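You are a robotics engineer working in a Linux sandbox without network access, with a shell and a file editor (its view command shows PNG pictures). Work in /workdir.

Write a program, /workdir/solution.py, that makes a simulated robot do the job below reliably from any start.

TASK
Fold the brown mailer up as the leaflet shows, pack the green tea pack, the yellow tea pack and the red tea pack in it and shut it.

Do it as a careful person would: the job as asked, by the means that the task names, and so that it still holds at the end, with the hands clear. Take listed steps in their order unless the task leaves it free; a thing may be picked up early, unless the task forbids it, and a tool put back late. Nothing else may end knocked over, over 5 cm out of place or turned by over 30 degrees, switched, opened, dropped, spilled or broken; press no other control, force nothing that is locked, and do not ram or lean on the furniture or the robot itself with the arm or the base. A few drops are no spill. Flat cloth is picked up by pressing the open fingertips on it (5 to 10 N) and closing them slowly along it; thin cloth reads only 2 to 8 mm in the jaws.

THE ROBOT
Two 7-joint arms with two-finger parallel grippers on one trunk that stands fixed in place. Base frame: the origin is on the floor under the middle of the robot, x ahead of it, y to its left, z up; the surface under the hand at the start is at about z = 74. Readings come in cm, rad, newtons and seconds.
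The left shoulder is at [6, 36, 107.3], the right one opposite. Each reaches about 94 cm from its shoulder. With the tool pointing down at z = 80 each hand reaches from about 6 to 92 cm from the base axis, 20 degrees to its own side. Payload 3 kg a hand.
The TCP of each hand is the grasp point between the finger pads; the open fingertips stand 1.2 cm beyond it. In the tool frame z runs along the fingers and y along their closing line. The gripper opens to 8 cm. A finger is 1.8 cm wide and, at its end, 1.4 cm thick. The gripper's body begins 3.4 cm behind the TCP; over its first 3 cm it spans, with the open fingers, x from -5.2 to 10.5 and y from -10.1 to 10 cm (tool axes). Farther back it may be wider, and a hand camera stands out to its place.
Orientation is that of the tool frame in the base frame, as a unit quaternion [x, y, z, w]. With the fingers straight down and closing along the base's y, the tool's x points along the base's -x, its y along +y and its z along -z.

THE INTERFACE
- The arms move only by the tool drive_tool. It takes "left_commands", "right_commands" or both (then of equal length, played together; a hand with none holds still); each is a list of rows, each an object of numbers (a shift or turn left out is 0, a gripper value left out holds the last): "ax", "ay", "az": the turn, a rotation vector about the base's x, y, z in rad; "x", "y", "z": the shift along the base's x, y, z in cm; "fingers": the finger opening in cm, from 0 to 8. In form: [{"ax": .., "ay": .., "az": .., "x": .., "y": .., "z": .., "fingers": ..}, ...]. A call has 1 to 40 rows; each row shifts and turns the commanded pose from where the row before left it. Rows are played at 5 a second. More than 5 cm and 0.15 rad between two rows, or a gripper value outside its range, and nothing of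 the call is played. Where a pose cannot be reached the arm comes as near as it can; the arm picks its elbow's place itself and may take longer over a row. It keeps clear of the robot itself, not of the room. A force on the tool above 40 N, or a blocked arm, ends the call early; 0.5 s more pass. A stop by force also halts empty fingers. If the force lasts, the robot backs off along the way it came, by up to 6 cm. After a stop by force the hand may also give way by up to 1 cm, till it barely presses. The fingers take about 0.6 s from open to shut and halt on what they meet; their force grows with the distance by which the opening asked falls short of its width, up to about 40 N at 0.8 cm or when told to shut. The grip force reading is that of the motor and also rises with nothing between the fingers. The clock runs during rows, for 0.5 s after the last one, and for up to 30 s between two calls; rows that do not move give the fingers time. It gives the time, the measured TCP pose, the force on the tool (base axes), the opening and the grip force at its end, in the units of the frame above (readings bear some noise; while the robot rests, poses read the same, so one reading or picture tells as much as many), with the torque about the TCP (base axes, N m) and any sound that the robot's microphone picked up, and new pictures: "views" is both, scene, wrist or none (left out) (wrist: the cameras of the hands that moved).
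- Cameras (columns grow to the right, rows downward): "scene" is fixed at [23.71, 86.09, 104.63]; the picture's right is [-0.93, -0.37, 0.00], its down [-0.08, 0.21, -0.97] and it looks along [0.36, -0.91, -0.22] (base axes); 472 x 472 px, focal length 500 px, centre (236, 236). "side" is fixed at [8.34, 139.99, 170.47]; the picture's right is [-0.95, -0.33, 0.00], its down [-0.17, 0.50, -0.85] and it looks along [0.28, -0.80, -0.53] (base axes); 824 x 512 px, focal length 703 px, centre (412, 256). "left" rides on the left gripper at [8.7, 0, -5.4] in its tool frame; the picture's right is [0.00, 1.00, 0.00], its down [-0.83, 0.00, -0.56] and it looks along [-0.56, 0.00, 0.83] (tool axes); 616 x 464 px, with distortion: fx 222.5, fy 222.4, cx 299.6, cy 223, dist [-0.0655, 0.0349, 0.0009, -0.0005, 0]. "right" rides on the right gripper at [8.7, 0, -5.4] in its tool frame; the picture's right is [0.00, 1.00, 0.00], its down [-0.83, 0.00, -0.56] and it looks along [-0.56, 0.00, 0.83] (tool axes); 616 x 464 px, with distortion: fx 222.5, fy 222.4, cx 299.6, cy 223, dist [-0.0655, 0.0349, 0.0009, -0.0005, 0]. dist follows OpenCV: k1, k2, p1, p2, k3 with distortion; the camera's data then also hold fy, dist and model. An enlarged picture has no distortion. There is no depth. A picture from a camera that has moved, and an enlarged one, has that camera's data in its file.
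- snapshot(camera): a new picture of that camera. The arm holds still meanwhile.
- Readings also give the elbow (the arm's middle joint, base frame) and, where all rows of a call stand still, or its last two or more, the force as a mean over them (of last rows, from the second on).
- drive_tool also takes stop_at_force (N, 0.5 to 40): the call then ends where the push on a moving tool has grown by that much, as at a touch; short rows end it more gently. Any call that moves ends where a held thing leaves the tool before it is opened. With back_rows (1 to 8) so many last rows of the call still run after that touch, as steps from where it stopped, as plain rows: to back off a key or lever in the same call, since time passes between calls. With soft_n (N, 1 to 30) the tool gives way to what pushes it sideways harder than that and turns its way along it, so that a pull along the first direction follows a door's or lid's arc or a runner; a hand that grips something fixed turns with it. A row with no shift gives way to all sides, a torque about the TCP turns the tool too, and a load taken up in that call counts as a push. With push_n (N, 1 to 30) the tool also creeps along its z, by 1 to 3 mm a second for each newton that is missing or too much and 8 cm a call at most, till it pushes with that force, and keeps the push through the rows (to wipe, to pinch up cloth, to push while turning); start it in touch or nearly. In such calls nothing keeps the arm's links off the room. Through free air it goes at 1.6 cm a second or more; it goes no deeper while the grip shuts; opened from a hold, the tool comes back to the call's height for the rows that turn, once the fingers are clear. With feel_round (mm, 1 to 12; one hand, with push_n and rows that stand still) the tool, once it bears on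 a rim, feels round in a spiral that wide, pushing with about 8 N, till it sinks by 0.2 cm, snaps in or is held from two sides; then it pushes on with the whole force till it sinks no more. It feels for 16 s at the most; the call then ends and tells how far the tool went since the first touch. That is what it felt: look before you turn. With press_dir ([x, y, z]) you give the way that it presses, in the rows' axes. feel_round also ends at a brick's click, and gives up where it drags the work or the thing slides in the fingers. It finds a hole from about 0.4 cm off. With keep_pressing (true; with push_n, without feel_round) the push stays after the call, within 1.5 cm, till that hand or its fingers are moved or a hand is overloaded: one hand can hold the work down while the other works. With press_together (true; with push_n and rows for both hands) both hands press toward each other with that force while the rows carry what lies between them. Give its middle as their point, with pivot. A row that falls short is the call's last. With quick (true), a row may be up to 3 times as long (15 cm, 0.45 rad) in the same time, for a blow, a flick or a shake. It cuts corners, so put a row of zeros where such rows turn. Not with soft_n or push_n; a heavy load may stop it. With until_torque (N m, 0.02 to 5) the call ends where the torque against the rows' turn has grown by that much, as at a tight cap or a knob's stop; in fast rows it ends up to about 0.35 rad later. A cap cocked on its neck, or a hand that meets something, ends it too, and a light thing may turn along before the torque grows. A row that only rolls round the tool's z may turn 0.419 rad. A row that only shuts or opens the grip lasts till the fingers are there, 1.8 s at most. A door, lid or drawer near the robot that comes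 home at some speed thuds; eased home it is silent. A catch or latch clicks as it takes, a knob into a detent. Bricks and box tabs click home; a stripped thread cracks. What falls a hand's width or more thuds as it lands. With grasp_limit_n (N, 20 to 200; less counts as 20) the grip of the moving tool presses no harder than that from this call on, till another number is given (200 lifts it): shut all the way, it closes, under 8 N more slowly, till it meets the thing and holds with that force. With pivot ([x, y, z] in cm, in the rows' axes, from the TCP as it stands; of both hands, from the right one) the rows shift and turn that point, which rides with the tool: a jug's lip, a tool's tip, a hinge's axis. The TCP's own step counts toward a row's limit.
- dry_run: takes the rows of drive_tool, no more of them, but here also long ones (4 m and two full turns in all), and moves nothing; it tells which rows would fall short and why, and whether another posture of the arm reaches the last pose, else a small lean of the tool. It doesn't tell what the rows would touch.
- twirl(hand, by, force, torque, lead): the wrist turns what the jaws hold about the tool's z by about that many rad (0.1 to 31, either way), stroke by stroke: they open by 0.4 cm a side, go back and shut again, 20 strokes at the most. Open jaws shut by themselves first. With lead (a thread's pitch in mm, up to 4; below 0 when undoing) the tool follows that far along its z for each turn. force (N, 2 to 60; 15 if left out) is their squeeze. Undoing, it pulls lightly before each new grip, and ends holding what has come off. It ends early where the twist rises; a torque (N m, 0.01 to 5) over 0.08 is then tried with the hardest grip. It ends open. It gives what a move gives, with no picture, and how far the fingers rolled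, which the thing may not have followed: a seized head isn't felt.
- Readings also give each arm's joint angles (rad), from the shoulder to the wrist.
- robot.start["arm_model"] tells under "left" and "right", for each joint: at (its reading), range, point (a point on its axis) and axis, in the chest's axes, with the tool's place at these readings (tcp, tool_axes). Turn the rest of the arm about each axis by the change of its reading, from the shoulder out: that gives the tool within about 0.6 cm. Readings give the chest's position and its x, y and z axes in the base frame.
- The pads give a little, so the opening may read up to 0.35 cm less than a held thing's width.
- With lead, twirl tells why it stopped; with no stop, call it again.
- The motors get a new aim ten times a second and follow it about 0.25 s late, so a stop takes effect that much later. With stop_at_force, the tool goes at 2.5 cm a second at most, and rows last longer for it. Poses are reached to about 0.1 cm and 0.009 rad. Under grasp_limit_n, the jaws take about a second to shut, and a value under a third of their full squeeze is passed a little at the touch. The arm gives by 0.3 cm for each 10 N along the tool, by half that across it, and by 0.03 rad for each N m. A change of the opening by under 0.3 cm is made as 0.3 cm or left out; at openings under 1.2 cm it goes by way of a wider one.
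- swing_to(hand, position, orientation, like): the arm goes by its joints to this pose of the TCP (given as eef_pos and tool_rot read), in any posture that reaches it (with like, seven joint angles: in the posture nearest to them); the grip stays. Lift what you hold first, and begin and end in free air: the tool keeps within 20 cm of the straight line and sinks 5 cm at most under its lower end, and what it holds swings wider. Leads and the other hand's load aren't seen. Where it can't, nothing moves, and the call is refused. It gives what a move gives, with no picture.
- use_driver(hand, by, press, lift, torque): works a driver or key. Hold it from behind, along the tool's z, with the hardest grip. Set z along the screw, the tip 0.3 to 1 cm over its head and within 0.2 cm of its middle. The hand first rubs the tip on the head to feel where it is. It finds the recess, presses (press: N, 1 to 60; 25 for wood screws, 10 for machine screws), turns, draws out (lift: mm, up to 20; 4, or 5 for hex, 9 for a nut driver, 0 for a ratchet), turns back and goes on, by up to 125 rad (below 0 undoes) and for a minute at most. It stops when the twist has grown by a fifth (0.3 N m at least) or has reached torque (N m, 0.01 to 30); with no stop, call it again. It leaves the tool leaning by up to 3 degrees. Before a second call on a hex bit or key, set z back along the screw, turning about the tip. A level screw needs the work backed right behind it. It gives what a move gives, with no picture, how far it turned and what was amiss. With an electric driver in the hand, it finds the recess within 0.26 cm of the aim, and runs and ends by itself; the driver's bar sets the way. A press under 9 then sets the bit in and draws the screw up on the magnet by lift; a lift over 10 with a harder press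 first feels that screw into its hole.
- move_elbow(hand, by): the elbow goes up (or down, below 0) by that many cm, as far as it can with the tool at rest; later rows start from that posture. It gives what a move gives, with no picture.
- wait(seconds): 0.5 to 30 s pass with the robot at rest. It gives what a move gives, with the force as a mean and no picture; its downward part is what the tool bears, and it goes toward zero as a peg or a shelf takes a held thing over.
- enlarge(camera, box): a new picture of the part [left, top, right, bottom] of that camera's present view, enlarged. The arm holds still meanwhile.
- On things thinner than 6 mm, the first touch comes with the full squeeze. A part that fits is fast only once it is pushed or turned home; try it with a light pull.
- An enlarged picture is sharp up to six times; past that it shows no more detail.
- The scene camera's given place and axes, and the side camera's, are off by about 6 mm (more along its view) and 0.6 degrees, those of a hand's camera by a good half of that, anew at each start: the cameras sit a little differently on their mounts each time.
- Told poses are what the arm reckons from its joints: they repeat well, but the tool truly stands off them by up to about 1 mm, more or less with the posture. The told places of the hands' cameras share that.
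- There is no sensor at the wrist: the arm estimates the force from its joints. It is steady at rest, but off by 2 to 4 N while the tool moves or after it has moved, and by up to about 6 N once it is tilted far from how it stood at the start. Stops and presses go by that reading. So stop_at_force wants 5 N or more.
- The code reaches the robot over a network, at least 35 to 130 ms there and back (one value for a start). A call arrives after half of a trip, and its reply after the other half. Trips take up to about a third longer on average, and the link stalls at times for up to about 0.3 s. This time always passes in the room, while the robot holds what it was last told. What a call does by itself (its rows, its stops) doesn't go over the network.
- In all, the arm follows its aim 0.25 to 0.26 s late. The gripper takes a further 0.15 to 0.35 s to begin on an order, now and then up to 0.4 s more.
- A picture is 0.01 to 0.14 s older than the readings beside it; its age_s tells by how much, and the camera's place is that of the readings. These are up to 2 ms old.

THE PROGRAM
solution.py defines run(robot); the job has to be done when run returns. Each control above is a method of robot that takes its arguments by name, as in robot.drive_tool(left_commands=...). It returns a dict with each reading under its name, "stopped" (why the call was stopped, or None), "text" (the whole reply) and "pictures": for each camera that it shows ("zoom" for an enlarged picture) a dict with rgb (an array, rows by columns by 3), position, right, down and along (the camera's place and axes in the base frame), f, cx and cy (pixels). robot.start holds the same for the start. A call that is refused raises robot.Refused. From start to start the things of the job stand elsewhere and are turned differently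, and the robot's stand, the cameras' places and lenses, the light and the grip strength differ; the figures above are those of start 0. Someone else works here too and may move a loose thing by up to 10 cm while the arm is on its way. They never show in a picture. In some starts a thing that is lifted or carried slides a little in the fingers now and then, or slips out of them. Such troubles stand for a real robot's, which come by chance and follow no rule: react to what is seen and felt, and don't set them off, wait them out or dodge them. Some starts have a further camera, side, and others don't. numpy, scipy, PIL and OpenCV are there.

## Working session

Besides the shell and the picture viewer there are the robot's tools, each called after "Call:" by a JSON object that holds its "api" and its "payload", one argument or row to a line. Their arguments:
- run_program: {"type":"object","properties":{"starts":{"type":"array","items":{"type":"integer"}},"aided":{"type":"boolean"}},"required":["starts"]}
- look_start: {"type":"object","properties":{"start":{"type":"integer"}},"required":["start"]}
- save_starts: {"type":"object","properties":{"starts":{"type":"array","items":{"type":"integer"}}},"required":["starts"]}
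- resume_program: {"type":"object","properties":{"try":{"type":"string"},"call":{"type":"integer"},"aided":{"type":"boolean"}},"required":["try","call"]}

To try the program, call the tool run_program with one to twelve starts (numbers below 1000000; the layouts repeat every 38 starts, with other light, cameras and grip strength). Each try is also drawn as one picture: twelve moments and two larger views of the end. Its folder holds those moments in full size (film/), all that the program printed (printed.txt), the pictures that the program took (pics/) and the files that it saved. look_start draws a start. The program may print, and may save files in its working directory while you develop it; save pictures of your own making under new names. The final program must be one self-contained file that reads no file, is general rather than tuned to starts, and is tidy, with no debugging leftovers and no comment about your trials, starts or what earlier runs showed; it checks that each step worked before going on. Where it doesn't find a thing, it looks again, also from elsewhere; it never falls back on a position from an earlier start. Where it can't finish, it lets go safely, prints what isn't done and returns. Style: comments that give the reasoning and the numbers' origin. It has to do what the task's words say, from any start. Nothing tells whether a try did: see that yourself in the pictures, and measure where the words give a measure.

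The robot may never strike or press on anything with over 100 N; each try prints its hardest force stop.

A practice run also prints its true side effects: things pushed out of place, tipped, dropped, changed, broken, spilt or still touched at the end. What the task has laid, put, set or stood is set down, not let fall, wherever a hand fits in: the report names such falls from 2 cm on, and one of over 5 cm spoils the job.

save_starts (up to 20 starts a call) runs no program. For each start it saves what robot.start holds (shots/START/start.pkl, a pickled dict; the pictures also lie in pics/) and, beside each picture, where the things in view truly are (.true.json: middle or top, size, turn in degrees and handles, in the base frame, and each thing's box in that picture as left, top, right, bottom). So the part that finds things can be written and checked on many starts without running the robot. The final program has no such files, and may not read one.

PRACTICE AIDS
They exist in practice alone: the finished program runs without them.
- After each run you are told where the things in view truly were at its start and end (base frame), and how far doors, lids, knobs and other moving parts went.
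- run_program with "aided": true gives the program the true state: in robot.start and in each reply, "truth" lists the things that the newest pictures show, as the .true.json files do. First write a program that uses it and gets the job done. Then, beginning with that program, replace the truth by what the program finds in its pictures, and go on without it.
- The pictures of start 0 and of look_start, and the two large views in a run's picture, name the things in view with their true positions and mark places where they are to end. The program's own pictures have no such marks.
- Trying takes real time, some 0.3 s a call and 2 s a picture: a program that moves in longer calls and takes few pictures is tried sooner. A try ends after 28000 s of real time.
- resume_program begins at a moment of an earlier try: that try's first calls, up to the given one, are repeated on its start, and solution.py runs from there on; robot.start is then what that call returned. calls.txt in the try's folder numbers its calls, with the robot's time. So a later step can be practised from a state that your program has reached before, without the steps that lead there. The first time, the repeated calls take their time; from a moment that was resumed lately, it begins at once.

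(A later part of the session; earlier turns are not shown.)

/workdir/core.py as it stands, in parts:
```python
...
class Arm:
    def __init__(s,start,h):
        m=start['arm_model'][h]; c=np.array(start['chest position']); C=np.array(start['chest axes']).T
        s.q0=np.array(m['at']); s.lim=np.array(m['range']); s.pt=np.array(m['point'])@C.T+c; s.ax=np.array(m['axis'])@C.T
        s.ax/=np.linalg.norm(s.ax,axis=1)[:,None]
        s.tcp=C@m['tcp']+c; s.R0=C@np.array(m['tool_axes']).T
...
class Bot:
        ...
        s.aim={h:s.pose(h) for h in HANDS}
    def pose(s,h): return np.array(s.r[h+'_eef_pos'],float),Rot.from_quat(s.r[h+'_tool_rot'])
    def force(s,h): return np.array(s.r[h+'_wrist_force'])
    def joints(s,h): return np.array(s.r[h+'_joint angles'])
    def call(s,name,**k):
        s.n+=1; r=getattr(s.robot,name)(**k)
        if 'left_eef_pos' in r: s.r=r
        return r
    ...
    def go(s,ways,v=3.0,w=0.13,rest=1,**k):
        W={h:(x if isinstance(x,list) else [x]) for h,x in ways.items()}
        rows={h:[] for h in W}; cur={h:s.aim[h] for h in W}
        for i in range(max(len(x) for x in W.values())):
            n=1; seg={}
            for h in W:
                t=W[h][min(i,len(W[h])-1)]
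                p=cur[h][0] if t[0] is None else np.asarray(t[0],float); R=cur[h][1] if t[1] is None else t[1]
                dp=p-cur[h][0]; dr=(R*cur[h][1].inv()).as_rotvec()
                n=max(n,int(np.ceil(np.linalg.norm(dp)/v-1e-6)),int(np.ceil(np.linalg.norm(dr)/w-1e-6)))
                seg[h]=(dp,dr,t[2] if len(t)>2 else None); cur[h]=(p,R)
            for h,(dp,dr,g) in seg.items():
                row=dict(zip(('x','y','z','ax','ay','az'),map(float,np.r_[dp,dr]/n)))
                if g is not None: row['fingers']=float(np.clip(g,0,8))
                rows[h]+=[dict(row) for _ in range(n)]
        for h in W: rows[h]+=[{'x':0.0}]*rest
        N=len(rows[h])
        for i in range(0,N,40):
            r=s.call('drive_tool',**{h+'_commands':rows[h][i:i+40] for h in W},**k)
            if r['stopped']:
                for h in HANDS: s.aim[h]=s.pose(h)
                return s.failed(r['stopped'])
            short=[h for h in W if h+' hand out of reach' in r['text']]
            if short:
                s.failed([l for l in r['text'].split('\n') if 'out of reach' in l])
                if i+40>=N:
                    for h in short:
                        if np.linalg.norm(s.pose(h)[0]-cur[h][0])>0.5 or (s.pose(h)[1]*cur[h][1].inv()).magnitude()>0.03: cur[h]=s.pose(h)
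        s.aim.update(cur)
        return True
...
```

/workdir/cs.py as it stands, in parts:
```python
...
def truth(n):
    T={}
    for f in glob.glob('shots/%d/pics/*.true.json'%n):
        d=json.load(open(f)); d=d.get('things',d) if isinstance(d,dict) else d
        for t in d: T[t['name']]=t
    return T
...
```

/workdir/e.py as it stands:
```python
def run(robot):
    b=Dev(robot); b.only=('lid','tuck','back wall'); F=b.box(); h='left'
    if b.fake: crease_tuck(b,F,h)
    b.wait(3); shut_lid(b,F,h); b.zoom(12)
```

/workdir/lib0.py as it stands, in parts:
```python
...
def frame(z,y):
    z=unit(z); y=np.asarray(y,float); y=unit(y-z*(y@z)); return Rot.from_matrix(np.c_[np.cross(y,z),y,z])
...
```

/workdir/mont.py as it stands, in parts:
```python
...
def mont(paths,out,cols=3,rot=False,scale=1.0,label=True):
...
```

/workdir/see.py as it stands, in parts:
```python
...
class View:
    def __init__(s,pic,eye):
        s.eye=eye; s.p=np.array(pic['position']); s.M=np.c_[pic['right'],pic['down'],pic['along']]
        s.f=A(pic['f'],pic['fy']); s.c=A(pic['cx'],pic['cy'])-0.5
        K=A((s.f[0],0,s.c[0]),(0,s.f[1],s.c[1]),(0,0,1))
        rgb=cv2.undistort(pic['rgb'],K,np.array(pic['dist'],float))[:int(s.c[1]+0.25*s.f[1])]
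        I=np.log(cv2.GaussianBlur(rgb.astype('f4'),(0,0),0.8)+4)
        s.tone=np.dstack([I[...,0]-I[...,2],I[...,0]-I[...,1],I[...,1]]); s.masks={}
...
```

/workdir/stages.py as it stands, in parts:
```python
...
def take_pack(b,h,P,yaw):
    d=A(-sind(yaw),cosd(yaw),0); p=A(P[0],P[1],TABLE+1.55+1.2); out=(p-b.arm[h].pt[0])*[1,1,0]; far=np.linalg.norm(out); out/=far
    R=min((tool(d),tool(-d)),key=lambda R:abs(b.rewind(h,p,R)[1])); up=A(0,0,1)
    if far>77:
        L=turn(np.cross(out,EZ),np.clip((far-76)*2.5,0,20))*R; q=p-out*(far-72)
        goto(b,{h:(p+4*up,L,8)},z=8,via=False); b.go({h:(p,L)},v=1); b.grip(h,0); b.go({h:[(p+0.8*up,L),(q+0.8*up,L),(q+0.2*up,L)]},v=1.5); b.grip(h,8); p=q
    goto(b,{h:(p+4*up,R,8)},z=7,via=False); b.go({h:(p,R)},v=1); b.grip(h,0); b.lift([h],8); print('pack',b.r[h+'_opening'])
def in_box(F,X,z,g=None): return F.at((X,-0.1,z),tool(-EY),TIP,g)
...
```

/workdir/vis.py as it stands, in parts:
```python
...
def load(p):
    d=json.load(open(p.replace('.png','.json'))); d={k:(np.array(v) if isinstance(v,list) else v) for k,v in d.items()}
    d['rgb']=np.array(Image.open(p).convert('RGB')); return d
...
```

```bash
cd /workdir; mkdir -p old; cp core.py stages.py dev.py e.py see.py fake.py old/; cat > p1.py <<'E'
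"""Fold the mailer from its flat blank, pack the three tea packs in it and shut it.

The hand cameras find everything by laying a jointed model of the mailer on the
outline of its colour. The work then goes: packs out of the way, blank slid to where
both arms reach it, ears, front and back wall, side walls with their tabs, packs,
wings, tuck and lid. A crease keeps about 58 % of the angle it was held at, so
whatever has to stand by itself is overbent first.

Lengths are in cm, angles in degrees and forces in N.
"""
from itertools import product

import cv2
import numpy as np
from scipy.ndimage import map_coordinates
from scipy.optimize import brentq, least_squares
from scipy.spatial.transform import Rotation as Rot

HANDS = ('left', 'right')
TABLE = 74.0
EX, EY, EZ = np.eye(3)

# The gripper. Where the robot's description has no figure, it is read off the pictures.
TIP = np.array([0, 0, 1.2])     # middle of the fingertips in the tool frame
FINGER = 1.35                   # thickness of a fingertip
PALM = 4.6                      # from the fingertips to the gripper's body
REACH = 77                      # level distance from the shoulder with the fingers straight down

# The mailer, measured on top views of the blank. Its frame has the origin under the
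# middle of the floor, X along the long side and Y toward the lid.
HALF = 0.15                     # half the card's thickness
SIDE_X, WALL_Y = 9.83, 5.91     # creases round the floor
EAR_X, EAR_LENGTH = 9.48, 5.47  # the ears' creases, and from there to their ends
SIDE_LENGTH = 12.07             # outer wall, top strip and inner wall lying flat
WING_X = 8.72                   # the wings' creases
LID_LENGTH, TUCK_LENGTH = 11.44, 5.16
LID_HINGE = np.array([0, WALL_Y, 5.94])             # with the back wall upright
BLANK_MIDDLE, BLANK_RADIUS = (0, 4.9, 0), 24.4      # the circle round the flat blank

PACKS = ('green', 'yellow', 'red')
PACK_SIZE = (4.0, 7.6, 3.0)


class Trouble(Exception):
    """A step did not work out; the text says how."""


# ---------------------------------------------------------------- geometry

def vec(*v):
    return np.array(v, float)


def unit(v):
    return np.asarray(v, float) / np.linalg.norm(v)


def sind(a):
    return np.sin(np.radians(a))


def cosd(a):
    return np.cos(np.radians(a))


def wrap(a):
    return (a + 180) % 360 - 180


def turn(axis, angle):
    return Rot.from_rotvec(unit(axis) * np.radians(angle))


def steps(a, b, size):
    return np.linspace(a, b, 1 + max(1, int(np.ceil(abs(b - a) / size))))


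def path(*stops, size=3):
    """Tuples on the straight legs between these, without the first."""
    stops = np.array(stops, float)
    return [a + (b - a) * t for a, b in zip(stops, stops[1:])
            for t in steps(0, 1, size / max(1e-3, abs(b - a).max()))[1:]]


def to_segment(p, a, b):
    """Distance, seen from above, of a point from the segment a-b."""
    p, d = np.subtract(p[:2], a[:2]), np.subtract(b[:2], a[:2])
    return np.linalg.norm(p - d * np.clip(p @ d / max(d @ d, 1e-9), 0, 1))


def tool(camera, lean=0, toward=None):
    """Fingers down with the hand's camera on this side; then the wrist leans that way, or toward."""
    x = unit(camera)
    upright = Rot.from_matrix(np.c_[x, np.cross(x, EZ), -EZ])
    return turn(np.cross(EZ, camera if toward is None else toward), lean) * upright


def hand_at(side):
    """The hand that works on the mailer's right (+1) or left (-1) side."""
    return 'right' if side > 0 else 'left'


def other(hand):
    return 'right' if hand == 'left' else 'left'


class Frame:
    def __init__(self, origin, rotation):
        self.p, self.R = np.asarray(origin, float), rotation

    @staticmethod
    def flat(x, y, yaw):
        return Frame((x, y, TABLE), turn(EZ, yaw))

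    @property
    def yaw(self):
        x = self.R.apply(EX)
        return np.degrees(np.arctan2(x[1], x[0]))

    def __call__(self, points):
        return self.p + self.R.apply(points)

    def local(self, points):
        return self.R.inv().apply(points - self.p)

    def about(self, point, axis, angle):
        R = self.R * turn(axis, angle)
        return Frame(self(point) - R.apply(point), R)

    def at(self, point, R, tool_point=TIP, opening=None):
        """The waypoint that brings a point of the tool to a point of this frame."""
        R = self.R * R
        return self(point) - R.apply(tool_point), R, opening


ORIGIN = Frame((0, 0, 0), Rot.identity())


def wall_frame(F, sy, angle):
    """The front (-1) or back (+1) wall raised from flat."""
    return F.about((0, sy * WALL_Y, HALF), sy * EX, angle)


def mailer(angles):
    """The mailer's panels, each a frame and the corners of a convex slab in it.

    A crease that is not in angles lies flat.
    """
    panels = []

    def add(F, outline, sx=1, sy=1):
        panels.append((F, vec(*[(sx * x, sy * y, z) for x, y in outline for z in (0, 2 * HALF)])))

    def both(half):
        return half + [(-x, y) for x, y in half]

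    def fold(F, crease, side, x):
        return F.about((side * x, 0, HALF), -side * EY, angles.get(crease, 0))

    walls = {sy: wall_frame(ORIGIN, sy, angles.get(('wall', sy), 0)) for sy in (-1, 1)}
    lid = walls[1].about((0, 11.7, HALF), EX, angles.get('lid', 0))
    tuck = lid.about((0, 23.14, HALF), EX, angles.get('tuck', 0))
    add(ORIGIN, both([(SIDE_X, -WALL_Y), (SIDE_X, WALL_Y)]))
    add(lid, both([(WING_X, 11.7), (WING_X, 23.14)]))
    add(tuck, both([(8.2, 23.14), (8.15, 26.5), (7.75, 27.45), (7.1, 28.05), (6, 28.3)]))
    for s in (-1, 1):
        add(walls[s], both([(EAR_X, WALL_Y), (EAR_X, 11.7)]), 1, s)
        for sy in (-1, 1):
            add(fold(walls[sy], ('ear', s, sy), s, EAR_X),
                [(EAR_X, 6.15), (14.95, 6.15), (14.95, 9.9), (12.5, 11.3), (EAR_X, 11.45)], s, sy)
        add(fold(lid, ('wing', s), s, WING_X),
            [(WING_X, 12), (10.2, 12.6), (11.2, 13.4), (12.4, 15), (13.5, 16.8), (13.5, 20.8), (WING_X, 22.5)], s)
        F = ORIGIN
        for name, x0, y0, x1, y1 in (('outer', SIDE_X, 6, 15.63, 6), ('top', 15.63, 5.55, 16.31, 5.55),
                                     ('inner', 16.31, 5.55, 21.95, 5.3)):
            F = fold(F, (name, s), s, x0)
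            add(F, [(x0, -y0), (x0, y0), (x1, -y1), (x1, y1)], s)
    return panels


def block(size):
    """A pack as a model of one slab; its sizes take the place of the angles."""
    return [(ORIGIN, vec(*product((-0.5, 0.5), (-0.5, 0.5), (0, 1))) * [size[k] for k in 'xyz'])]


E
cat > p2.py <<'E'
# ---------------------------------------------------------------- moving

def home(hand):
    """Where a hand waits and turns its wrist: clear of the other, its camera on the whole table."""
    side = 1 if hand == 'left' else -1
    return vec(49, 31 * side, TABLE + 33), tool(vec(-cosd(30), side * sind(30), 0), -12), 8


def raised(waypoint, by):
    return (waypoint[0] + by * EZ, *waypoint[1:])


class Arms:
    """Both arms, driven by waypoints (place, rotation, opening); None keeps what is there."""

    def __init__(self, robot):
        self.robot, self.reading = robot, robot.start
        chest, axes = vec(*robot.start['chest position']), vec(*robot.start['chest axes'])
        model = robot.start['arm_model']
        self.shoulder = {h: chest + vec(*model[h]['point'][0]) @ axes for h in HANDS}
        self.wrist_range = {h: np.degrees(model[h]['range'][6]) for h in HANDS}
        self.aim = {h: self.pose(h) for h in HANDS}

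    def call(self, name, **arguments):
        try:
            reply = getattr(self.robot, name)(**arguments)
        except self.robot.Refused as refusal:
            raise Trouble(f'{name} was refused: {refusal}')
        if 'left_eef_pos' in reply:
            self.reading = reply
        return reply

    def pose(self, hand):
        return vec(*self.reading[hand + '_eef_pos']), Rot.from_quat(self.reading[hand + '_tool_rot'])

    def opening(self, hand):
        return self.reading[hand + '_opening']

    def reach(self, hand, p):
        return np.linalg.norm(np.subtract(p[:2], self.shoulder[hand][:2]))

    def wait(self, seconds):
        self.call('wait', seconds=seconds)

    def rows(self, ways, step, swing):
        """The rows that take the hands through their waypoints in step, and where they end."""
        rows, now = {h: [] for h in ways}, {h: self.aim[h] for h in ways}
        for i in range(max(map(len, ways.values()))):
            legs = {}
            for h, way in ways.items():
                p, R, opening = (*way[min(i, len(way) - 1)], None)[:3]
                p, R = now[h][0] if p is None else p, now[h][1] if R is None else R
                legs[h] = (p - now[h][0], (R * now[h][1].inv()).as_rotvec(), opening)
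                now[h] = (p, R)
            n = max(1, *(int(np.ceil(max(np.linalg.norm(d) / step, np.linalg.norm(r) / swing) - 1e-6))
                         for d, r, _ in legs.values()))
            for h, (d, r, opening) in legs.items():
                row = dict(zip(('x', 'y', 'z', 'ax', 'ay', 'az'), map(float, np.r_[d, r] / n)))
                if opening is not None:
                    row['fingers'] = float(opening)
                rows[h] += [row] * n
        return rows, now

    def go(self, ways, step=3.0, swing=0.13, rest=1, feel=False, **options):
        """Drive {hand: waypoint or list of them} at step cm and swing rad a row.

        A stop is trouble, unless the move is meant to feel for something: then it gives False.
        """
        rows, end = self.rows({h: w if isinstance(w, list) else [w] for h, w in ways.items()}, step, swing)
        rows = {h + '_commands': r + [{'x': 0.0}] * rest for h, r in rows.items()}
        for i in range(0, len(next(iter(rows.values()))), 40):
            reply = self.call('drive_tool', **{k: r[i:i + 40] for k, r in rows.items()}, **options)
            why = reply['stopped'] or ('out of reach' in reply['text'] and 'a pose was out of reach')
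            if why:
                # After a stop the robot counts on from the measured poses of both hands.
                self.aim = {h: self.pose(h) for h in HANDS}
                if feel and reply['stopped']:
                    return False
                raise Trouble(why)
        self.aim.update(end)
        return True

    def grip(self, hand, opening):
        # Only ever with the arm still: jaws that close on yielding card in a move read as a lost load.
        self.go({hand: (None, None, opening)}, rest=4)

    def pinch(self, hand, what):
        self.grip(hand, 0)
        if not 0.12 < self.opening(hand) < 0.9:     # empty jaws read 0, one ply of card 0.26
            raise Trouble(f'the {hand} hand has not got the {what}')

    def lift(self, hands, height):
        ways = {h: (vec(*self.aim[h][0][:2], TABLE + height), None)
                for h in hands if self.aim[h][0][2] < TABLE + height - 0.1}
        if ways:
            self.go(ways)

    def winding(self, hand, p, R):
        """How the tool gets from its aim to this pose with the last joint staying in its range.

        Gives the tilt, the twist about the fingers and that joint's angle in the end. The joint
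        has to make up for the shoulder's turn too, and counts the other way in the left arm.
        """
        p0, R0 = self.aim[hand]
        z0, z1 = R0.apply(EZ), R.apply(EZ)
        axis = np.cross(z0, z1)
        tilt = Rot.from_rotvec(axis / max(np.linalg.norm(axis), 1e-9) * np.arctan2(np.linalg.norm(axis), z0 @ z1))
        twist = np.degrees(((tilt * R0).inv() * R).as_rotvec()[2])
        sense = 1 if hand == 'left' else -1
        joint = np.degrees(self.reading[hand + '_joint angles'][6]) \
            - sense * (twist + self.bearing(hand, p) - self.bearing(hand, p0))
        turns = np.round((joint - self.wrist_range[hand].mean()) / 360)
        return tilt, twist + sense * 360 * turns, joint - 360 * turns

    def bearing(self, hand, p):
        d = p - self.shoulder[hand]
        return np.degrees(np.arctan2(d[1], d[0]))

    def wrist_room(self, hand, way):
        """How far the last joint stays from its stops along these waypoints."""
        joint = np.unwrap([self.winding(hand, *w[:2])[2] for w in way], period=360)
        low, high = self.wrist_range[hand]
        return min(joint.min() - low, high - joint.max())

    def flight(self, hand, waypoint):
        """Waypoints of a straight move through free air, the wrist turning the way it can."""
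        p, R, opening = waypoint
        p0, R0 = self.aim[hand]
        tilt, twist, _ = self.winding(hand, p, R)
        return [(p0 + (p - p0) * t, Rot.from_rotvec(tilt.as_rotvec() * t) * R0 * turn(EZ, twist * t), opening)
                for t in steps(0, 1, 1 / 6)[1:]]

    def fly(self, ways):
        self.go({h: self.flight(h, w) for h, w in ways.items()}, step=4.8, swing=0.148)


E
cat > p3.py <<'E'
# ---------------------------------------------------------------- seeing

class Camera:
    """What is learnt about a hand camera: the bare table's tone, and how it sits off its told place."""

    def __init__(self):
        self.table_tone = None
        self.mount = np.zeros(6)


class View:
    """One picture of a hand camera, freed of its distortion."""

    def __init__(self, picture, camera, hand_frame, opening):
        self.camera = camera
        self.p = vec(*picture['position'])
        self.axes = np.c_[picture['right'], picture['down'], picture['along']]
        self.f = vec(picture['f'], picture['fy'])
        self.c = vec(picture['cx'], picture['cy']) - 0.5    # counted from the first pixel's middle
        lens = vec((self.f[0], 0, self.c[0]), (0, self.f[1], self.c[1]), (0, 0, 1)), vec(*picture['dist'])
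        rgb = cv2.GaussianBlur(cv2.undistort(picture['rgb'], *lens).astype('f4'), (0, 0), 0.8)
        # Ratios of the channels tell the colour whatever the light; the 4 tames the grain in the dark.
        r, g, b = np.moveaxis(np.log(rgb + 4), 2, 0)
        self.tone = np.dstack([r - b, r - g, g])
        self.masks = {}
        # The picture's lower part shows the gripper itself, here as boxes a little too large.
        own = [vec(*product((-6, 3.4), (-11, 11), (-3.1, -8)))]
        own += [vec(*[(x * wide, s * (opening / 2 + y), z) for x in (-1, 1)
                      for wide, back, z in ((1.2, 1.8, 1.5), (1.6, 3.3, -3.4)) for y in (-0.3, back)])
                for s in (-1, 1)]
        self.free = np.ones(r.shape, 'u1')
        self.free -= self.render(hand_frame, [(ORIGIN, corners) for corners in own])

    def inside(self, points, mount=None):
        """Points of the base frame in the camera's own."""
        mount = self.camera.mount if mount is None else mount
        return ((points - self.p) @ self.axes - mount[:3]) @ Rot.from_rotvec(mount[3:]).as_matrix()

    def project(self, points, mount=None):
        q = self.inside(points, mount)
        return q[..., :2] / np.maximum(q[..., 2:], 0.5) * self.f + self.c

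    def sample(self, image, pixels, unseen=0.0):
        """The image at these pixels; unseen where they are off the picture or on the gripper."""
        u, v = np.moveaxis(np.rint(pixels).astype(int), -1, 0)
        seen = (u >= 0) & (u < image.shape[1]) & (v >= 0) & (v < image.shape[0])
        u, v = u * seen, v * seen
        return np.where(seen & (self.free[v, u] > 0), image[v, u], unseen)

    def learn_table_tone(self):
        """Most of the middle of the table is bare, and nothing on it is both as bright and as grey."""
        pixels = self.project(ground(np.arange(52, 76), np.arange(-50, 51))).reshape(-1, 2)
        tone = np.stack([self.sample(self.tone[..., i], pixels, np.nan) for i in range(3)], 1)
        tone = tone[tone[:, 2] > np.nanpercentile(tone[:, 2], 80) - 0.3]
        self.camera.table_tone = np.median(tone[tone[:, 0] < np.percentile(tone[:, 0], 25) + 0.1], 0)

    def mask(self, colour):
        """1 where the picture has this colour, with soft edges.

        Against the table, log(red/blue) and log(red/green) are 0.30 and 0.14 on the card (up to
        twice that inside the box), 1.2 and 0.16 on yellow, 0.8 and 0.8 on red, -0.25 and -0.55
        on green. The limits lie about half way, so that edges stay where they are.
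        """
        if colour not in self.masks:
            a, b, light = np.moveaxis(self.tone - self.camera.table_tone, 2, 0)
            found = {'table': (abs(a) < 0.16) & (abs(b) < 0.08) & (light > -0.55),
                     'brown': (a > 0.16) & (a < 0.8) & (b > 0.05) & (b > 0.25 * a) & (b < 0.4),
                     'yellow': (a > 0.6) & (b < 0.25 * a),
                     'red': (b > 0.38) & (b > 0.65 * a),
                     'green': (b < -0.25) & (b < 1.2 * a)}[colour]
            found = cv2.medianBlur(found.astype('u1'), 3) * self.free
            if colour in PACKS:     # one convex patch, with the print on it filled in
                joined = cv2.morphologyEx(found, cv2.MORPH_CLOSE, np.ones((5, 5)))
                patches = cv2.findContours(joined, cv2.RETR_EXTERNAL, cv2.CHAIN_APPROX_SIMPLE)[0]
                found = np.zeros_like(found)
                for patch in sorted(patches, key=cv2.contourArea)[-1:]:
                    if cv2.contourArea(patch) > 30:
                        cv2.fillConvexPoly(found, cv2.convexHull(patch), 1)
            self.masks[colour] = cv2.GaussianBlur(found.astype('f4'), (0, 0), 0.8)
        return self.masks[colour]

    def hull(self, F, panel):
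        """A slab's corners that bound its picture, in order, and their pixels; cut off 1 cm from the lens."""
        G, corners = panel
        depth = self.inside(F(G(corners)))[:, 2] - 1
        i, j = np.nonzero((depth > 0)[:, None] & (depth <= 0))
        cut = corners[i] + (corners[j] - corners[i]) * (depth[i] / (depth[i] - depth[j]))[:, None]
        corners = np.r_[corners[depth > 0], cut]
        if not len(corners):
            return corners, corners[:, :2]
        pixels = self.project(F(G(corners)))
        order = cv2.convexHull(pixels.astype('f4'), returnPoints=False)[:, 0]
        return corners[order], pixels[order]

    def render(self, F, panels):
        image = np.zeros(self.tone.shape[:2], 'u1')
        for panel in panels:
            pixels = self.hull(F, panel)[1]
            if len(pixels):
                cv2.fillConvexPoly(image, np.rint(pixels * 16).astype('i4'), 1, shift=4)
        return image

    def edges(self, F, panels, colour, reach):
        """Points on the model's outline, and where within reach of each the colour really ends.

        Gives for those that found an edge: their panel, their place in it, the edge's pixel and
        the outward normal in cm a pixel; then the number of points that were in sight.
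        """
        index, points, normals = [], [], []
        for k, panel in enumerate(panels):
            corners, pixels = self.hull(F, panel)
            for a, b, d in zip(corners, np.roll(corners, -1, 0), np.roll(pixels, -1, 0) - pixels):
                if np.linalg.norm(d) > 3:
                    for t in steps(0, 1, 0.4 / np.linalg.norm(b - a))[1:-1]:
                        index.append(k)
                        points.append(a + (b - a) * t)
                        normals.append(unit((d[1], -d[0])))
        index, points, normals = np.array(index, int), np.reshape(points, (-1, 3)), np.reshape(normals, (-1, 2))
        placed = place(F, panels, index, points)
        pixels, scale = self.project(placed), self.f[0] / self.inside(placed)[:, 2:]
        # Not on the outline are edges with more of the model beyond them, and the slits between panels.
        model = self.render(F, panels)
        keep = np.all([self.sample(model, pixels + normals * np.maximum(d * scale, 2), 1) == 0
                       for d in (0.2, 0.5, 0.8)] + [self.sample(self.free, pixels - 4 * normals) > 0], 0)
        index, points, pixels, normals, scale = (x[keep] for x in (index, points, pixels, normals, scale))
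        offsets = np.linspace(-reach, reach, 41)
        line = pixels[:, None] + offsets[:, None] * (normals * scale)[:, None]
        level = map_coordinates(self.mask(colour), [line[..., 1], line[..., 0]], order=1, mode='nearest') - 0.5
        ends = (level[:, :-1] > 0) & (level[:, 1:] <= 0)
        rows, k = np.arange(len(index)), np.where(ends, abs(offsets[:-1]), np.inf).argmin(1)
        share = level[rows, k] / np.maximum(level[rows, k] - level[rows, k + 1], 1e-6)
        edge = line[rows, k] + share[:, None] * (line[rows, k + 1] - line[rows, k])
        return (*(x[ends[rows, k]] for x in (index, points, edge, normals / scale)), len(index))


def ground(xs, ys, height=0):
    """A grid of points on the table."""
    return np.stack(np.broadcast_arrays(vec(*xs)[:, None], vec(*ys), TABLE + height), -1)


def place(F, panels, index, points):
    """Points given in the frames of their panels, in the base frame."""
    R, p = vec(*[G.R.as_matrix() for G, _ in panels]), vec(*[G.p for G, _ in panels])
    return (np.einsum('nij,nj->ni', R[index], points) + p[index]) @ F.R.as_matrix().T + F.p


def candidates(views, panels, colour, xs, ys, yaws):
    """Poses on a grid at which most of the model falls on its colour: the best of some turns, best first."""
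    points = np.vstack([G(share * V + (1 - share) * V.mean(0))[::3] for G, V in panels for share in (0.85, 0.4)])
    grid = ground(xs, ys).reshape(-1, 1, 3)
    score = vec(*[sum(v.sample(2 * v.mask(colour) - 1, v.project(grid + turn(EZ, yaw).apply(points)), 0.3).mean(1)
                      for v in views) for yaw in yaws])
    best = score.max(1)
    peaks = [i for i in np.argsort(-best) if best[i] >= max(best[i - 1], best[(i + 1) % len(best)])]
    return [Frame.flat(*grid[score[i].argmax(), 0, :2], yaws[i]) for i in peaks[:5]]


def fit(views, model, angles, colour, F, loose=(), cameras=()):
    """Slide and turn a model on the table till its outline lies on the colour's edges.

    The loose angles and the mounts of the cameras are fitted along. Gives the frame, the
    angles and the share of the outline that was found within 0.25 cm.
    """
    first = np.r_[F.p[:2], F.yaw, [angles.get(k, 0) for k in loose], [m for c in cameras for m in c.mount]]
    # What keeps values in place that the pictures say little about: an edge point is good to
    # 0.1 cm, a mount to 0.3 cm and 0.006 rad by the robot's description.
    spread = np.r_[3, 3, 10, [10] * len(loose), ([0.3] * 3 + [0.006] * 3) * len(cameras)]
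    expected = np.r_[first[:3 + len(loose)], np.zeros(6 * len(cameras))]
    rigid = model(angles)

    def unpack(x):
        bent = {**angles, **dict(zip(loose, x[3:]))}
        mounts = dict(zip(cameras, x[3 + len(loose):].reshape(-1, 6)))
        return Frame.flat(*x[:3]), bent, model(bent) if loose else rigid, mounts

    def misses(x, edges):
        G, _, panels, mounts = unpack(x)
        return np.concatenate([((v.project(place(G, panels, index, points), mounts.get(v.camera)) - edge) * normals).sum(1)
                               for v, (index, points, edge, normals, _) in zip(views, edges)])

    x = first
    for reach in (2.0, 1.2, 0.6, 0.5):
        F, _, panels, _ = unpack(x)
        edges = [v.edges(F, panels, colour, reach) for v in views]
        x = least_squares(lambda x: np.r_[misses(x, edges), 0.1 * (x - expected) / spread], x,
                          loss='cauchy', f_scale=reach / 4, x_scale=spread, max_nfev=12).x
        F, angles_now, _, mounts = unpack(x)
        for camera, mount in mounts.items():
            camera.mount = mount
    return F, angles_now, (abs(misses(x, edges)) < 0.25).sum() / max(20, sum(e[-1] for e in edges))


E
cat > p4.py <<'E'
class Job(Arms):
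    """The arms together with what their cameras have found out."""

    def __init__(self, robot):
        super().__init__(robot)
        self.cameras = {h: Camera() for h in HANDS}
        self.F = None           # the mailer's frame
        self.angles = {}        # its creases
        self.packs = {}         # colour: (frame, sizes)
        self.table = None       # near edge, leaflet's foot, right edge, left edge
        self.views = []         # the newest pictures from the hands' homes

    def view(self, hand):
        picture = self.call('snapshot', camera=hand)['pictures'][hand]
        view = View(picture, self.cameras[hand], Frame(*self.pose(hand)), self.opening(hand))
        if view.camera.table_tone is None:
            view.learn_table_tone()
        return view

    def ceiling(self):
        """The TCP's height at which the fingers pass over the mailer as it stands."""
        return 4 + max(6, *(G(V)[:, 2].max() for G, V in mailer(self.angles)))

    def park(self, hands=HANDS):
        hands = [h for h in hands if np.linalg.norm(self.aim[h][0] - home(h)[0]) > 0.1]
        if hands:
            self.lift(hands, self.ceiling())
            # Hands that are near each other part before they turn.
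            self.go({h: (self.aim[h][0] + 0.6 * (home(h)[0] - self.aim[h][0]), None) for h in hands}, step=4.8)
            self.fly({h: home(h) for h in hands})

    def hover(self, ways):
        """Bring the hands over these waypoints; wrists that have far to turn do so at home."""
        tops = {h: raised(w, max(0, TABLE + self.ceiling() - w[0][2])) for h, w in ways.items()}
        turning = [h for h in ways if abs(self.winding(h, *tops[h][:2])[1]) > 25]
        self.lift(ways, self.ceiling())
        if turning:
            self.go({h: (home(h)[0], None) for h in turning}, step=4.8)
            self.fly({h: (home(h)[0], *tops[h][1:]) for h in turning})
        self.fly(tops)

    def approach(self, ways):
        """Go to waypoints by the mailer, making sure on the way that nobody has moved it."""
        self.hover(ways)
        self.confirm(ways)
        self.go(ways)
        self.confirm(ways)

    def confirm(self, hands):
        views = [self.view(h) for h in hands]
        model = [v.render(self.F, mailer(self.angles)) * v.free > 0 for v in views]
        found = sum((v.mask(c) > 0.5)[m].sum() for v, m in zip(views, model) for c in ('brown', *PACKS))
        self.share = found / max(1, sum(m.sum() for m in model))
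        if self.share < 0.8:
            raise Trouble('the mailer is not where it was')

    def locate(self, views, loose=(), cameras=()):
        """Find the mailer where it was, or else anywhere on the middle of the table."""
        tries = [fit(views, mailer, self.angles, 'brown', self.F, loose, cameras)] if self.F else []
        if not tries or tries[0][2] < 0.6:
            starts = candidates(views, mailer(self.angles), 'brown',
                                np.arange(34, 82, 2), np.arange(-30, 31, 2), np.arange(0, 360, 5))
            tries += [fit(views, mailer, self.angles, 'brown', F, loose) for F in starts]
        F, angles, self.share = max(tries, key=lambda t: t[2])
        if self.share < 0.45:
            raise Trouble('the mailer is not to be seen as it should be')
        self.F, self.angles = F, angles

    def measure(self, crease, choices):
        """Take for a crease the angle that explains the newest pictures best."""
        def wrong(angle):
            panels = mailer({**self.angles, crease: angle})
            return sum((abs(v.render(self.F, panels) - v.mask('brown')) * v.free).sum() for v in self.views)

        self.angles[crease] = min(choices, key=wrong)
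        return self.angles[crease]

    def look(self, loose=()):
        """Take the hands home and find the mailer from there."""
        self.park()
        self.views = [self.view(h) for h in HANDS]
        self.locate(self.views, loose)

    def survey(self):
        """Find the mailer and the table, and how the cameras really sit.

        Their told places would put the blank off by half a centimetre. That error turns with the
        hand, so pictures of the blank from three sides give it away.
        """
        self.F = None
        self.fly({h: home(h) for h in HANDS})
        self.look()
        views, middle = list(self.views), self.F(BLANK_MIDDLE)
        middle = vec(np.clip(middle[0], 48, 60), np.clip(middle[1], -8, 8), TABLE)
        for bearing, height in ((100, 24), (55, 30)):
            outward = {'left': vec(cosd(bearing), sind(bearing), 0), 'right': vec(cosd(bearing), -sind(bearing), 0)}
            self.fly({h: (middle + 19 * d + height * EZ, tool(d), 8) for h, d in outward.items()})
            views += [self.view(h) for h in HANDS]
        self.locate(views, cameras=list(self.cameras.values()))
        if self.share < 0.75:
            raise Trouble('the pictures of the blank do not agree')
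        self.find_table()

    def find_table(self):
        xs, ys = np.arange(22, 112), np.arange(-80, 81)
        grid = ground(xs, ys)
        bare, brown = (np.max([v.sample(v.mask(c), v.project(grid)) for v in self.views], 0) > 0.5
                       for c in ('table', 'brown'))
        near = np.argmax(bare[:, abs(ys) < 50].mean(1) > 0.3)
        across = bare[near + 3:near + 45].mean(0) > 0.3
        right, left = (s * min(abs(ys[(s * ys > 45) & ~across]), default=80) for s in (-1, 1))
        # The leaflet's paper looks like the table, but its lowest drawings are brown. They are seen
        # about 3 cm behind its foot.
        brown &= np.linalg.norm(grid - self.F(BLANK_MIDDLE), axis=2) > 0
        blank = np.max([v.sample(cv2.dilate(v.render(self.F, mailer(self.angles)), np.ones((7, 7))), v.project(grid))
                        for v in self.views], 0) > 0
        drawings = cv2.erode((brown & ~blank).astype('u1'), np.ones((3, 3)))[:, abs(ys) < 35].any(1)
        far = min(xs[drawings & (xs > xs[near] + 30)] - 4, default=None)
        if far is None:
            raise Trouble('the leaflet is not to be seen')
        self.table = (xs[near], far, right, left)

    def find_pack(self, colour, views, lying=None):
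        """Fit a pack on the table, on whichever face it lies."""
        view = max(views, key=lambda v: v.mask(colour).sum())
        rows, columns = np.nonzero(view.mask(colour) > 0.5)
        if not len(rows):
            raise Trouble(f'the {colour} pack is not to be seen')
        ray = view.axes @ np.r_[(vec(columns.mean(), rows.mean()) - view.c) / view.f, 1]
        x, y, _ = view.p + ray * (TABLE + 1.5 - view.p[2]) / ray[2]
        wide, long, high = PACK_SIZE
        tries = []
        for sizes in [lying] if lying else [dict(zip('xyz', s)) for s in (PACK_SIZE, (high, long, wide), (wide, high, long))]:
            for yaw in (0, 45, 90, 135):
                tries.append(fit([view], block, sizes, colour, Frame.flat(x, y, yaw)))
        F, sizes, self.share = max(tries, key=lambda t: t[2] + 0.1 * (t[1]['z'] == high))
        if self.share < 0.6:
            raise Trouble(f'the {colour} pack is not to be seen clearly')
        self.packs[colour] = F, sizes
        return F


E
cat p1.py p2.py p3.py p4.py > t_all.py; cat > t.py <<'E'
import pickle,time,sys
from t_all import *
from cs import truth
from mont import mont
np.set_printoptions(precision=2,suppress=True)
class R:
    Refused=KeyError
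    def __init__(s,n): s.start=pickle.load(open('shots/%d/start.pkl'%n,'rb'))
    def snapshot(s,camera): return s.start
E=[];ims=[]
for n in range(38):
    T=truth(n); j=Job(R(n)); t0=time.time(); j.views=[j.view(h) for h in HANDS]; m=T['brown mailer']
    j.locate(j.views); j.locate(j.views,cameras=list(j.cameras.values())); o='%d q%.2f %.1f %.1f'%(n,j.share,np.linalg.norm(j.F.p[:2]-m['centre'][:2]),wrap(j.F.yaw-m['yaw']))
    try: j.find_table(); o+=' T%d,%d,%d,%d'%j.table
    except Trouble as e: o+=' T?'
    for c in PACKS:
        t=T[c+' tea pack']
        try: F=j.find_pack(c,j.views); o+=' %s%.1f/%.0f/%.1f%s'%(c[0],np.linalg.norm(F.p[:2]-t['centre'][:2]),wrap(2*(F.yaw-t['yaw']))/2,j.share,'' if j.packs[c][1]['z']==3 else '!')
        except Trouble as e: o+=' %s?'%c[0]
    print(o,'%.0fs'%(time.time()-t0))
    if n in(4,11):
        for h,v in zip(HANDS,j.views):
            c=j.robot.start['pictures'][h]; im=cv2.undistort(c['rgb'],vec((c['f'],0,c['cx']-.5),(0,c['fy'],c['cy']-.5),(0,0,1)),c['dist']).copy(); im[v.free==0,2]=255
            for k in('brown',*PACKS): cv2.drawContours(im,cv2.findContours((v.mask(k)>.5).astype('u1'),cv2.RETR_LIST,1)[0],-1,(255,255,255))
            ims.append(im)
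mont(ims,'m1.png',2,scale=.9)
E
python t.py
```

```text
0 q0.98 0.3 -0.4 T41,91,-60,64 g0.6/-1/1.0 y0.5/3/0.9 r0.2/-0/1.0 2s
1 q0.97 0.6 0.4 T31,78,-80,54 g0.6/1/1.0 y0.4/1/1.0 r0.6/1/1.0 2s
2 q0.97 0.3 -0.6 T45,92,-65,58 g0.5/0/1.0 y0.4/-0/1.0 r0.5/1/1.0 2s
3 q0.99 0.3 -0.3 T41,77,-60,63 g0.2/1/1.0 y0.3/-0/1.0 r0.4/0/1.0 2s
4 q0.96 0.2 -0.2 T42,84,-53,73 g0.1/0/1.0 y0.2/-0/1.0 r1.8/89/1.0! 2s
5 q0.97 0.2 0.2 T40,90,-59,64 g0.4/0/1.0 y0.2/-0/1.0 r0.5/1/1.0 2s
6 q0.97 0.6 0.2 T36,81,-59,64 g1.0/-0/1.0 y0.4/-0/0.9 r0.4/0/1.0 2s
7 q0.97 0.4 0.6 T36,79,-49,74 g0.5/0/1.0 y0.3/1/1.0 r0.4/-2/1.0 2s
8 q0.99 0.5 0.3 T34,78,-52,74 g0.6/0/1.0 y0.5/-0/1.0 r0.5/0/0.9 2sTraceback (most recent call last):
  File "/workdir/t.py", line 13, in <module>
    j.locate(j.views); j.locate(j.views,cameras=list(j.cameras.values())); o='%d q%.2f %.1f %.1f'%(n,j.share,np.linalg.norm(j.F.p[:2]-m['centre'][:2]),wrap(j.F.yaw-m['yaw']))
    ~~~~~~~~^^^^^^^^^
  File "/workdir/t_all.py", line 579, in locate
    raise Trouble('the mailer is not to be seen as it should be')
t_all.Trouble: the mailer is not to be seen as it should be
```

View /workdir/m1.png

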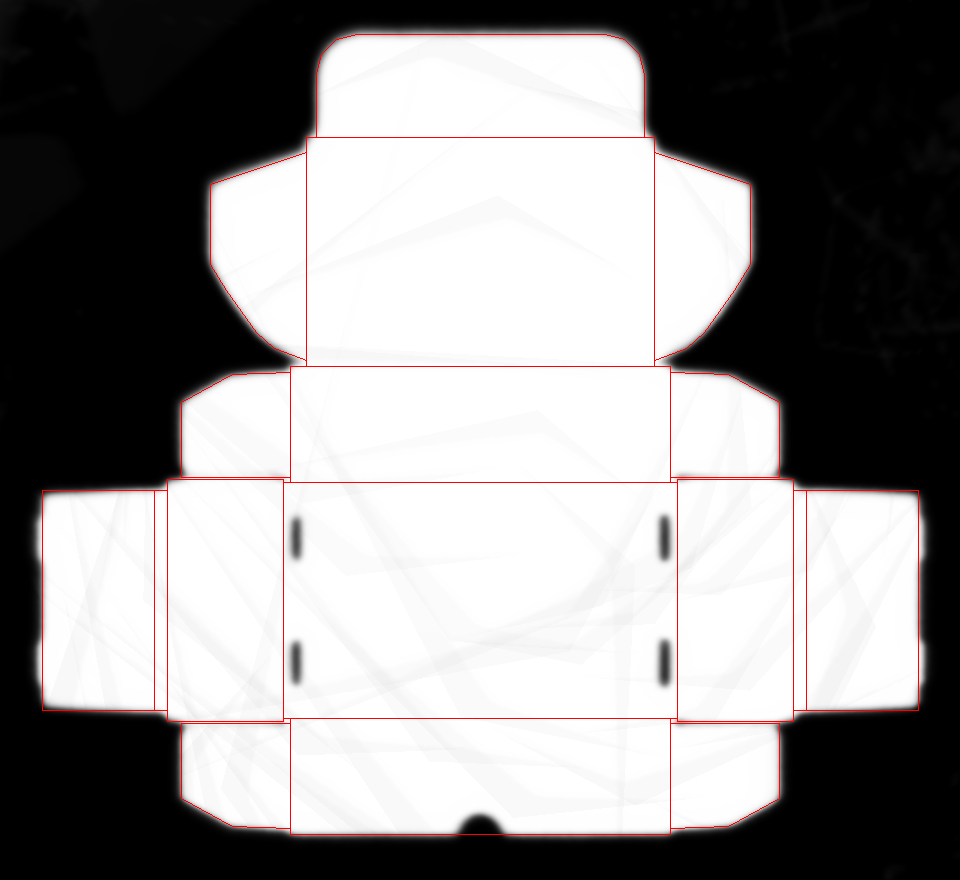

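```bash
cd /workdir; sed -i 's/turn(EZ, yaw).apply(points)), 0.3).mean(1)/turn(EZ, yaw).apply(points))).mean(1)/' p3.py; sed -i '/brown &= np.linalg.norm(grid/d' p4.py; cat p1.py p2.py p3.py p4.py > t_all.py
python - <<'E'
s=open('t.py').read()
s=s.replace("    j.locate(j.views); j.locate","    try: j.locate(j.views)\n    except Trouble: print(n,'LOST'); continue\n    j.locate").replace("for n in range(38)","for n in [4,*range(9,38)]").replace("print(o,'%.0fs'%(time.time()-t0))","print(o,end=' | ' if n%2 else '\\n')")
open('t.py','w').write(s)
E
python t.py
```

```text
4 q0.96 0.2 -0.2 T42,84,-53,73 g0.1/0/1.0 y0.2/-0/1.0 r1.8/89/1.0!
9 LOST
10 q0.96 0.3 0.1 T41,91,-80,54 g0.4/-2/0.9 y0.4/0/1.0 r0.5/0/1.0
11 q0.96 0.1 -0.2 T50,87,-60,64 g0.5/1/1.0 y0.0/-0/1.0 r0.3/-1/1.0 | 12 q0.96 0.4 0.5 T45,94,-76,69 g1.0/-0/1.0 y0.5/-1/0.9 r0.4/1/1.0
13 q0.97 0.2 -0.4 T46,95,-80,64 g0.2/0/1.0 y0.5/0/1.0 r0.4/2/0.9 | 14 q0.98 0.4 0.1 T43,83,-80,69 g0.4/-0/1.0 y0.2/-2/1.0 r0.3/-1/1.0
15 q0.98 0.3 -0.3 T35,85,-80,58 g0.6/-0/1.0 y0.2/-0/1.0 r0.3/1/1.0 | 16 q0.95 0.4 -0.3 T41,89,-70,54 g0.3/0/1.0 y0.3/-0/1.0 r0.5/-1/1.0
17 q0.99 0.2 -0.1 T41,86,-50,74 g0.4/-1/1.0 y0.1/-1/1.0 r0.2/-1/1.0 | 18 q0.99 0.2 0.1 T40,86,-65,59 g0.3/-0/1.0 y0.1/-3/0.9 r0.1/-1/1.0
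19 q0.99 0.5 -0.2 T46,84,-54,69 g0.6/-1/1.0 y0.3/1/1.0 r0.4/-0/1.0 | 20 q0.98 0.2 0.2 T46,88,-79,63 g0.4/3/0.9 y0.4/0/1.0 r0.3/0/1.0
21 q0.97 0.2 -0.6 T38,81,-60,64 g0.1/0/1.0 y0.3/-1/1.0 r0.3/0/1.0 | 22 q0.98 0.2 -0.2 T41,89,-64,59 g0.7/-0/1.0 y0.0/-0/1.0 r0.2/1/1.0
23 q0.99 0.2 -0.3 T35,81,-80,64 g0.3/-0/1.0 y0.2/0/1.0 r0.1/1/1.0 | 24 LOST
25 q0.96 0.3 0.4 T51,102,-60,64 g0.6/0/0.9 y0.3/-1/1.0 r0.2/-1/1.0 | 26 q0.97 0.4 0.5 T50,99,-65,59 g0.7/2/0.9 y0.5/2/0.8 r0.7/3/0.9
27 q0.99 0.5 -0.3 T41,82,-50,74 g0.4/-0/1.0 y0.5/-1/1.0 r0.8/-3/0.9 | 28 q0.97 0.1 0.0 T40,87,-55,69 g0.1/1/1.0 y0.3/-0/1.0 r0.3/-0/1.0
29 q0.96 0.2 0.4 T46,80,-60,64 g0.3/1/1.0 y0.0/-1/1.0 r0.1/0/1.0 | 30 q0.98 0.4 -0.0 T51,80,-54,69 g0.6/-0/1.0 y0.3/0/1.0 r0.3/-1/1.0
31 q0.97 0.4 0.3 T41,89,-80,53 g0.5/1/1.0 y0.6/-0/1.0 r0.9/-1/1.0 | 32 q0.96 0.5 -0.2 T46,94,-80,69 g1.2/1/1.0 y0.8/2/0.8 r0.6/0/1.0
33 LOST
34 q0.97 0.4 -0.2 T46,95,-80,69 g0.6/-0/1.0 y0.5/1/1.0 r0.7/1/1.0
35 q0.97 0.3 -0.5 T41,88,-55,68 g0.5/0/1.0 y0.8/-1/1.0 r0.3/-0/1.0 | 36 q0.96 0.3 -0.1 T40,89,-60,64 g0.5/0/1.0 y0.1/0/0.9 r0.0/-1/1.0
37 q0.97 0.3 0.3 T37,82,-80,64 g0.3/0/1.0 y0.3/1/1.0 r0.3/-1/1.0 | 
```

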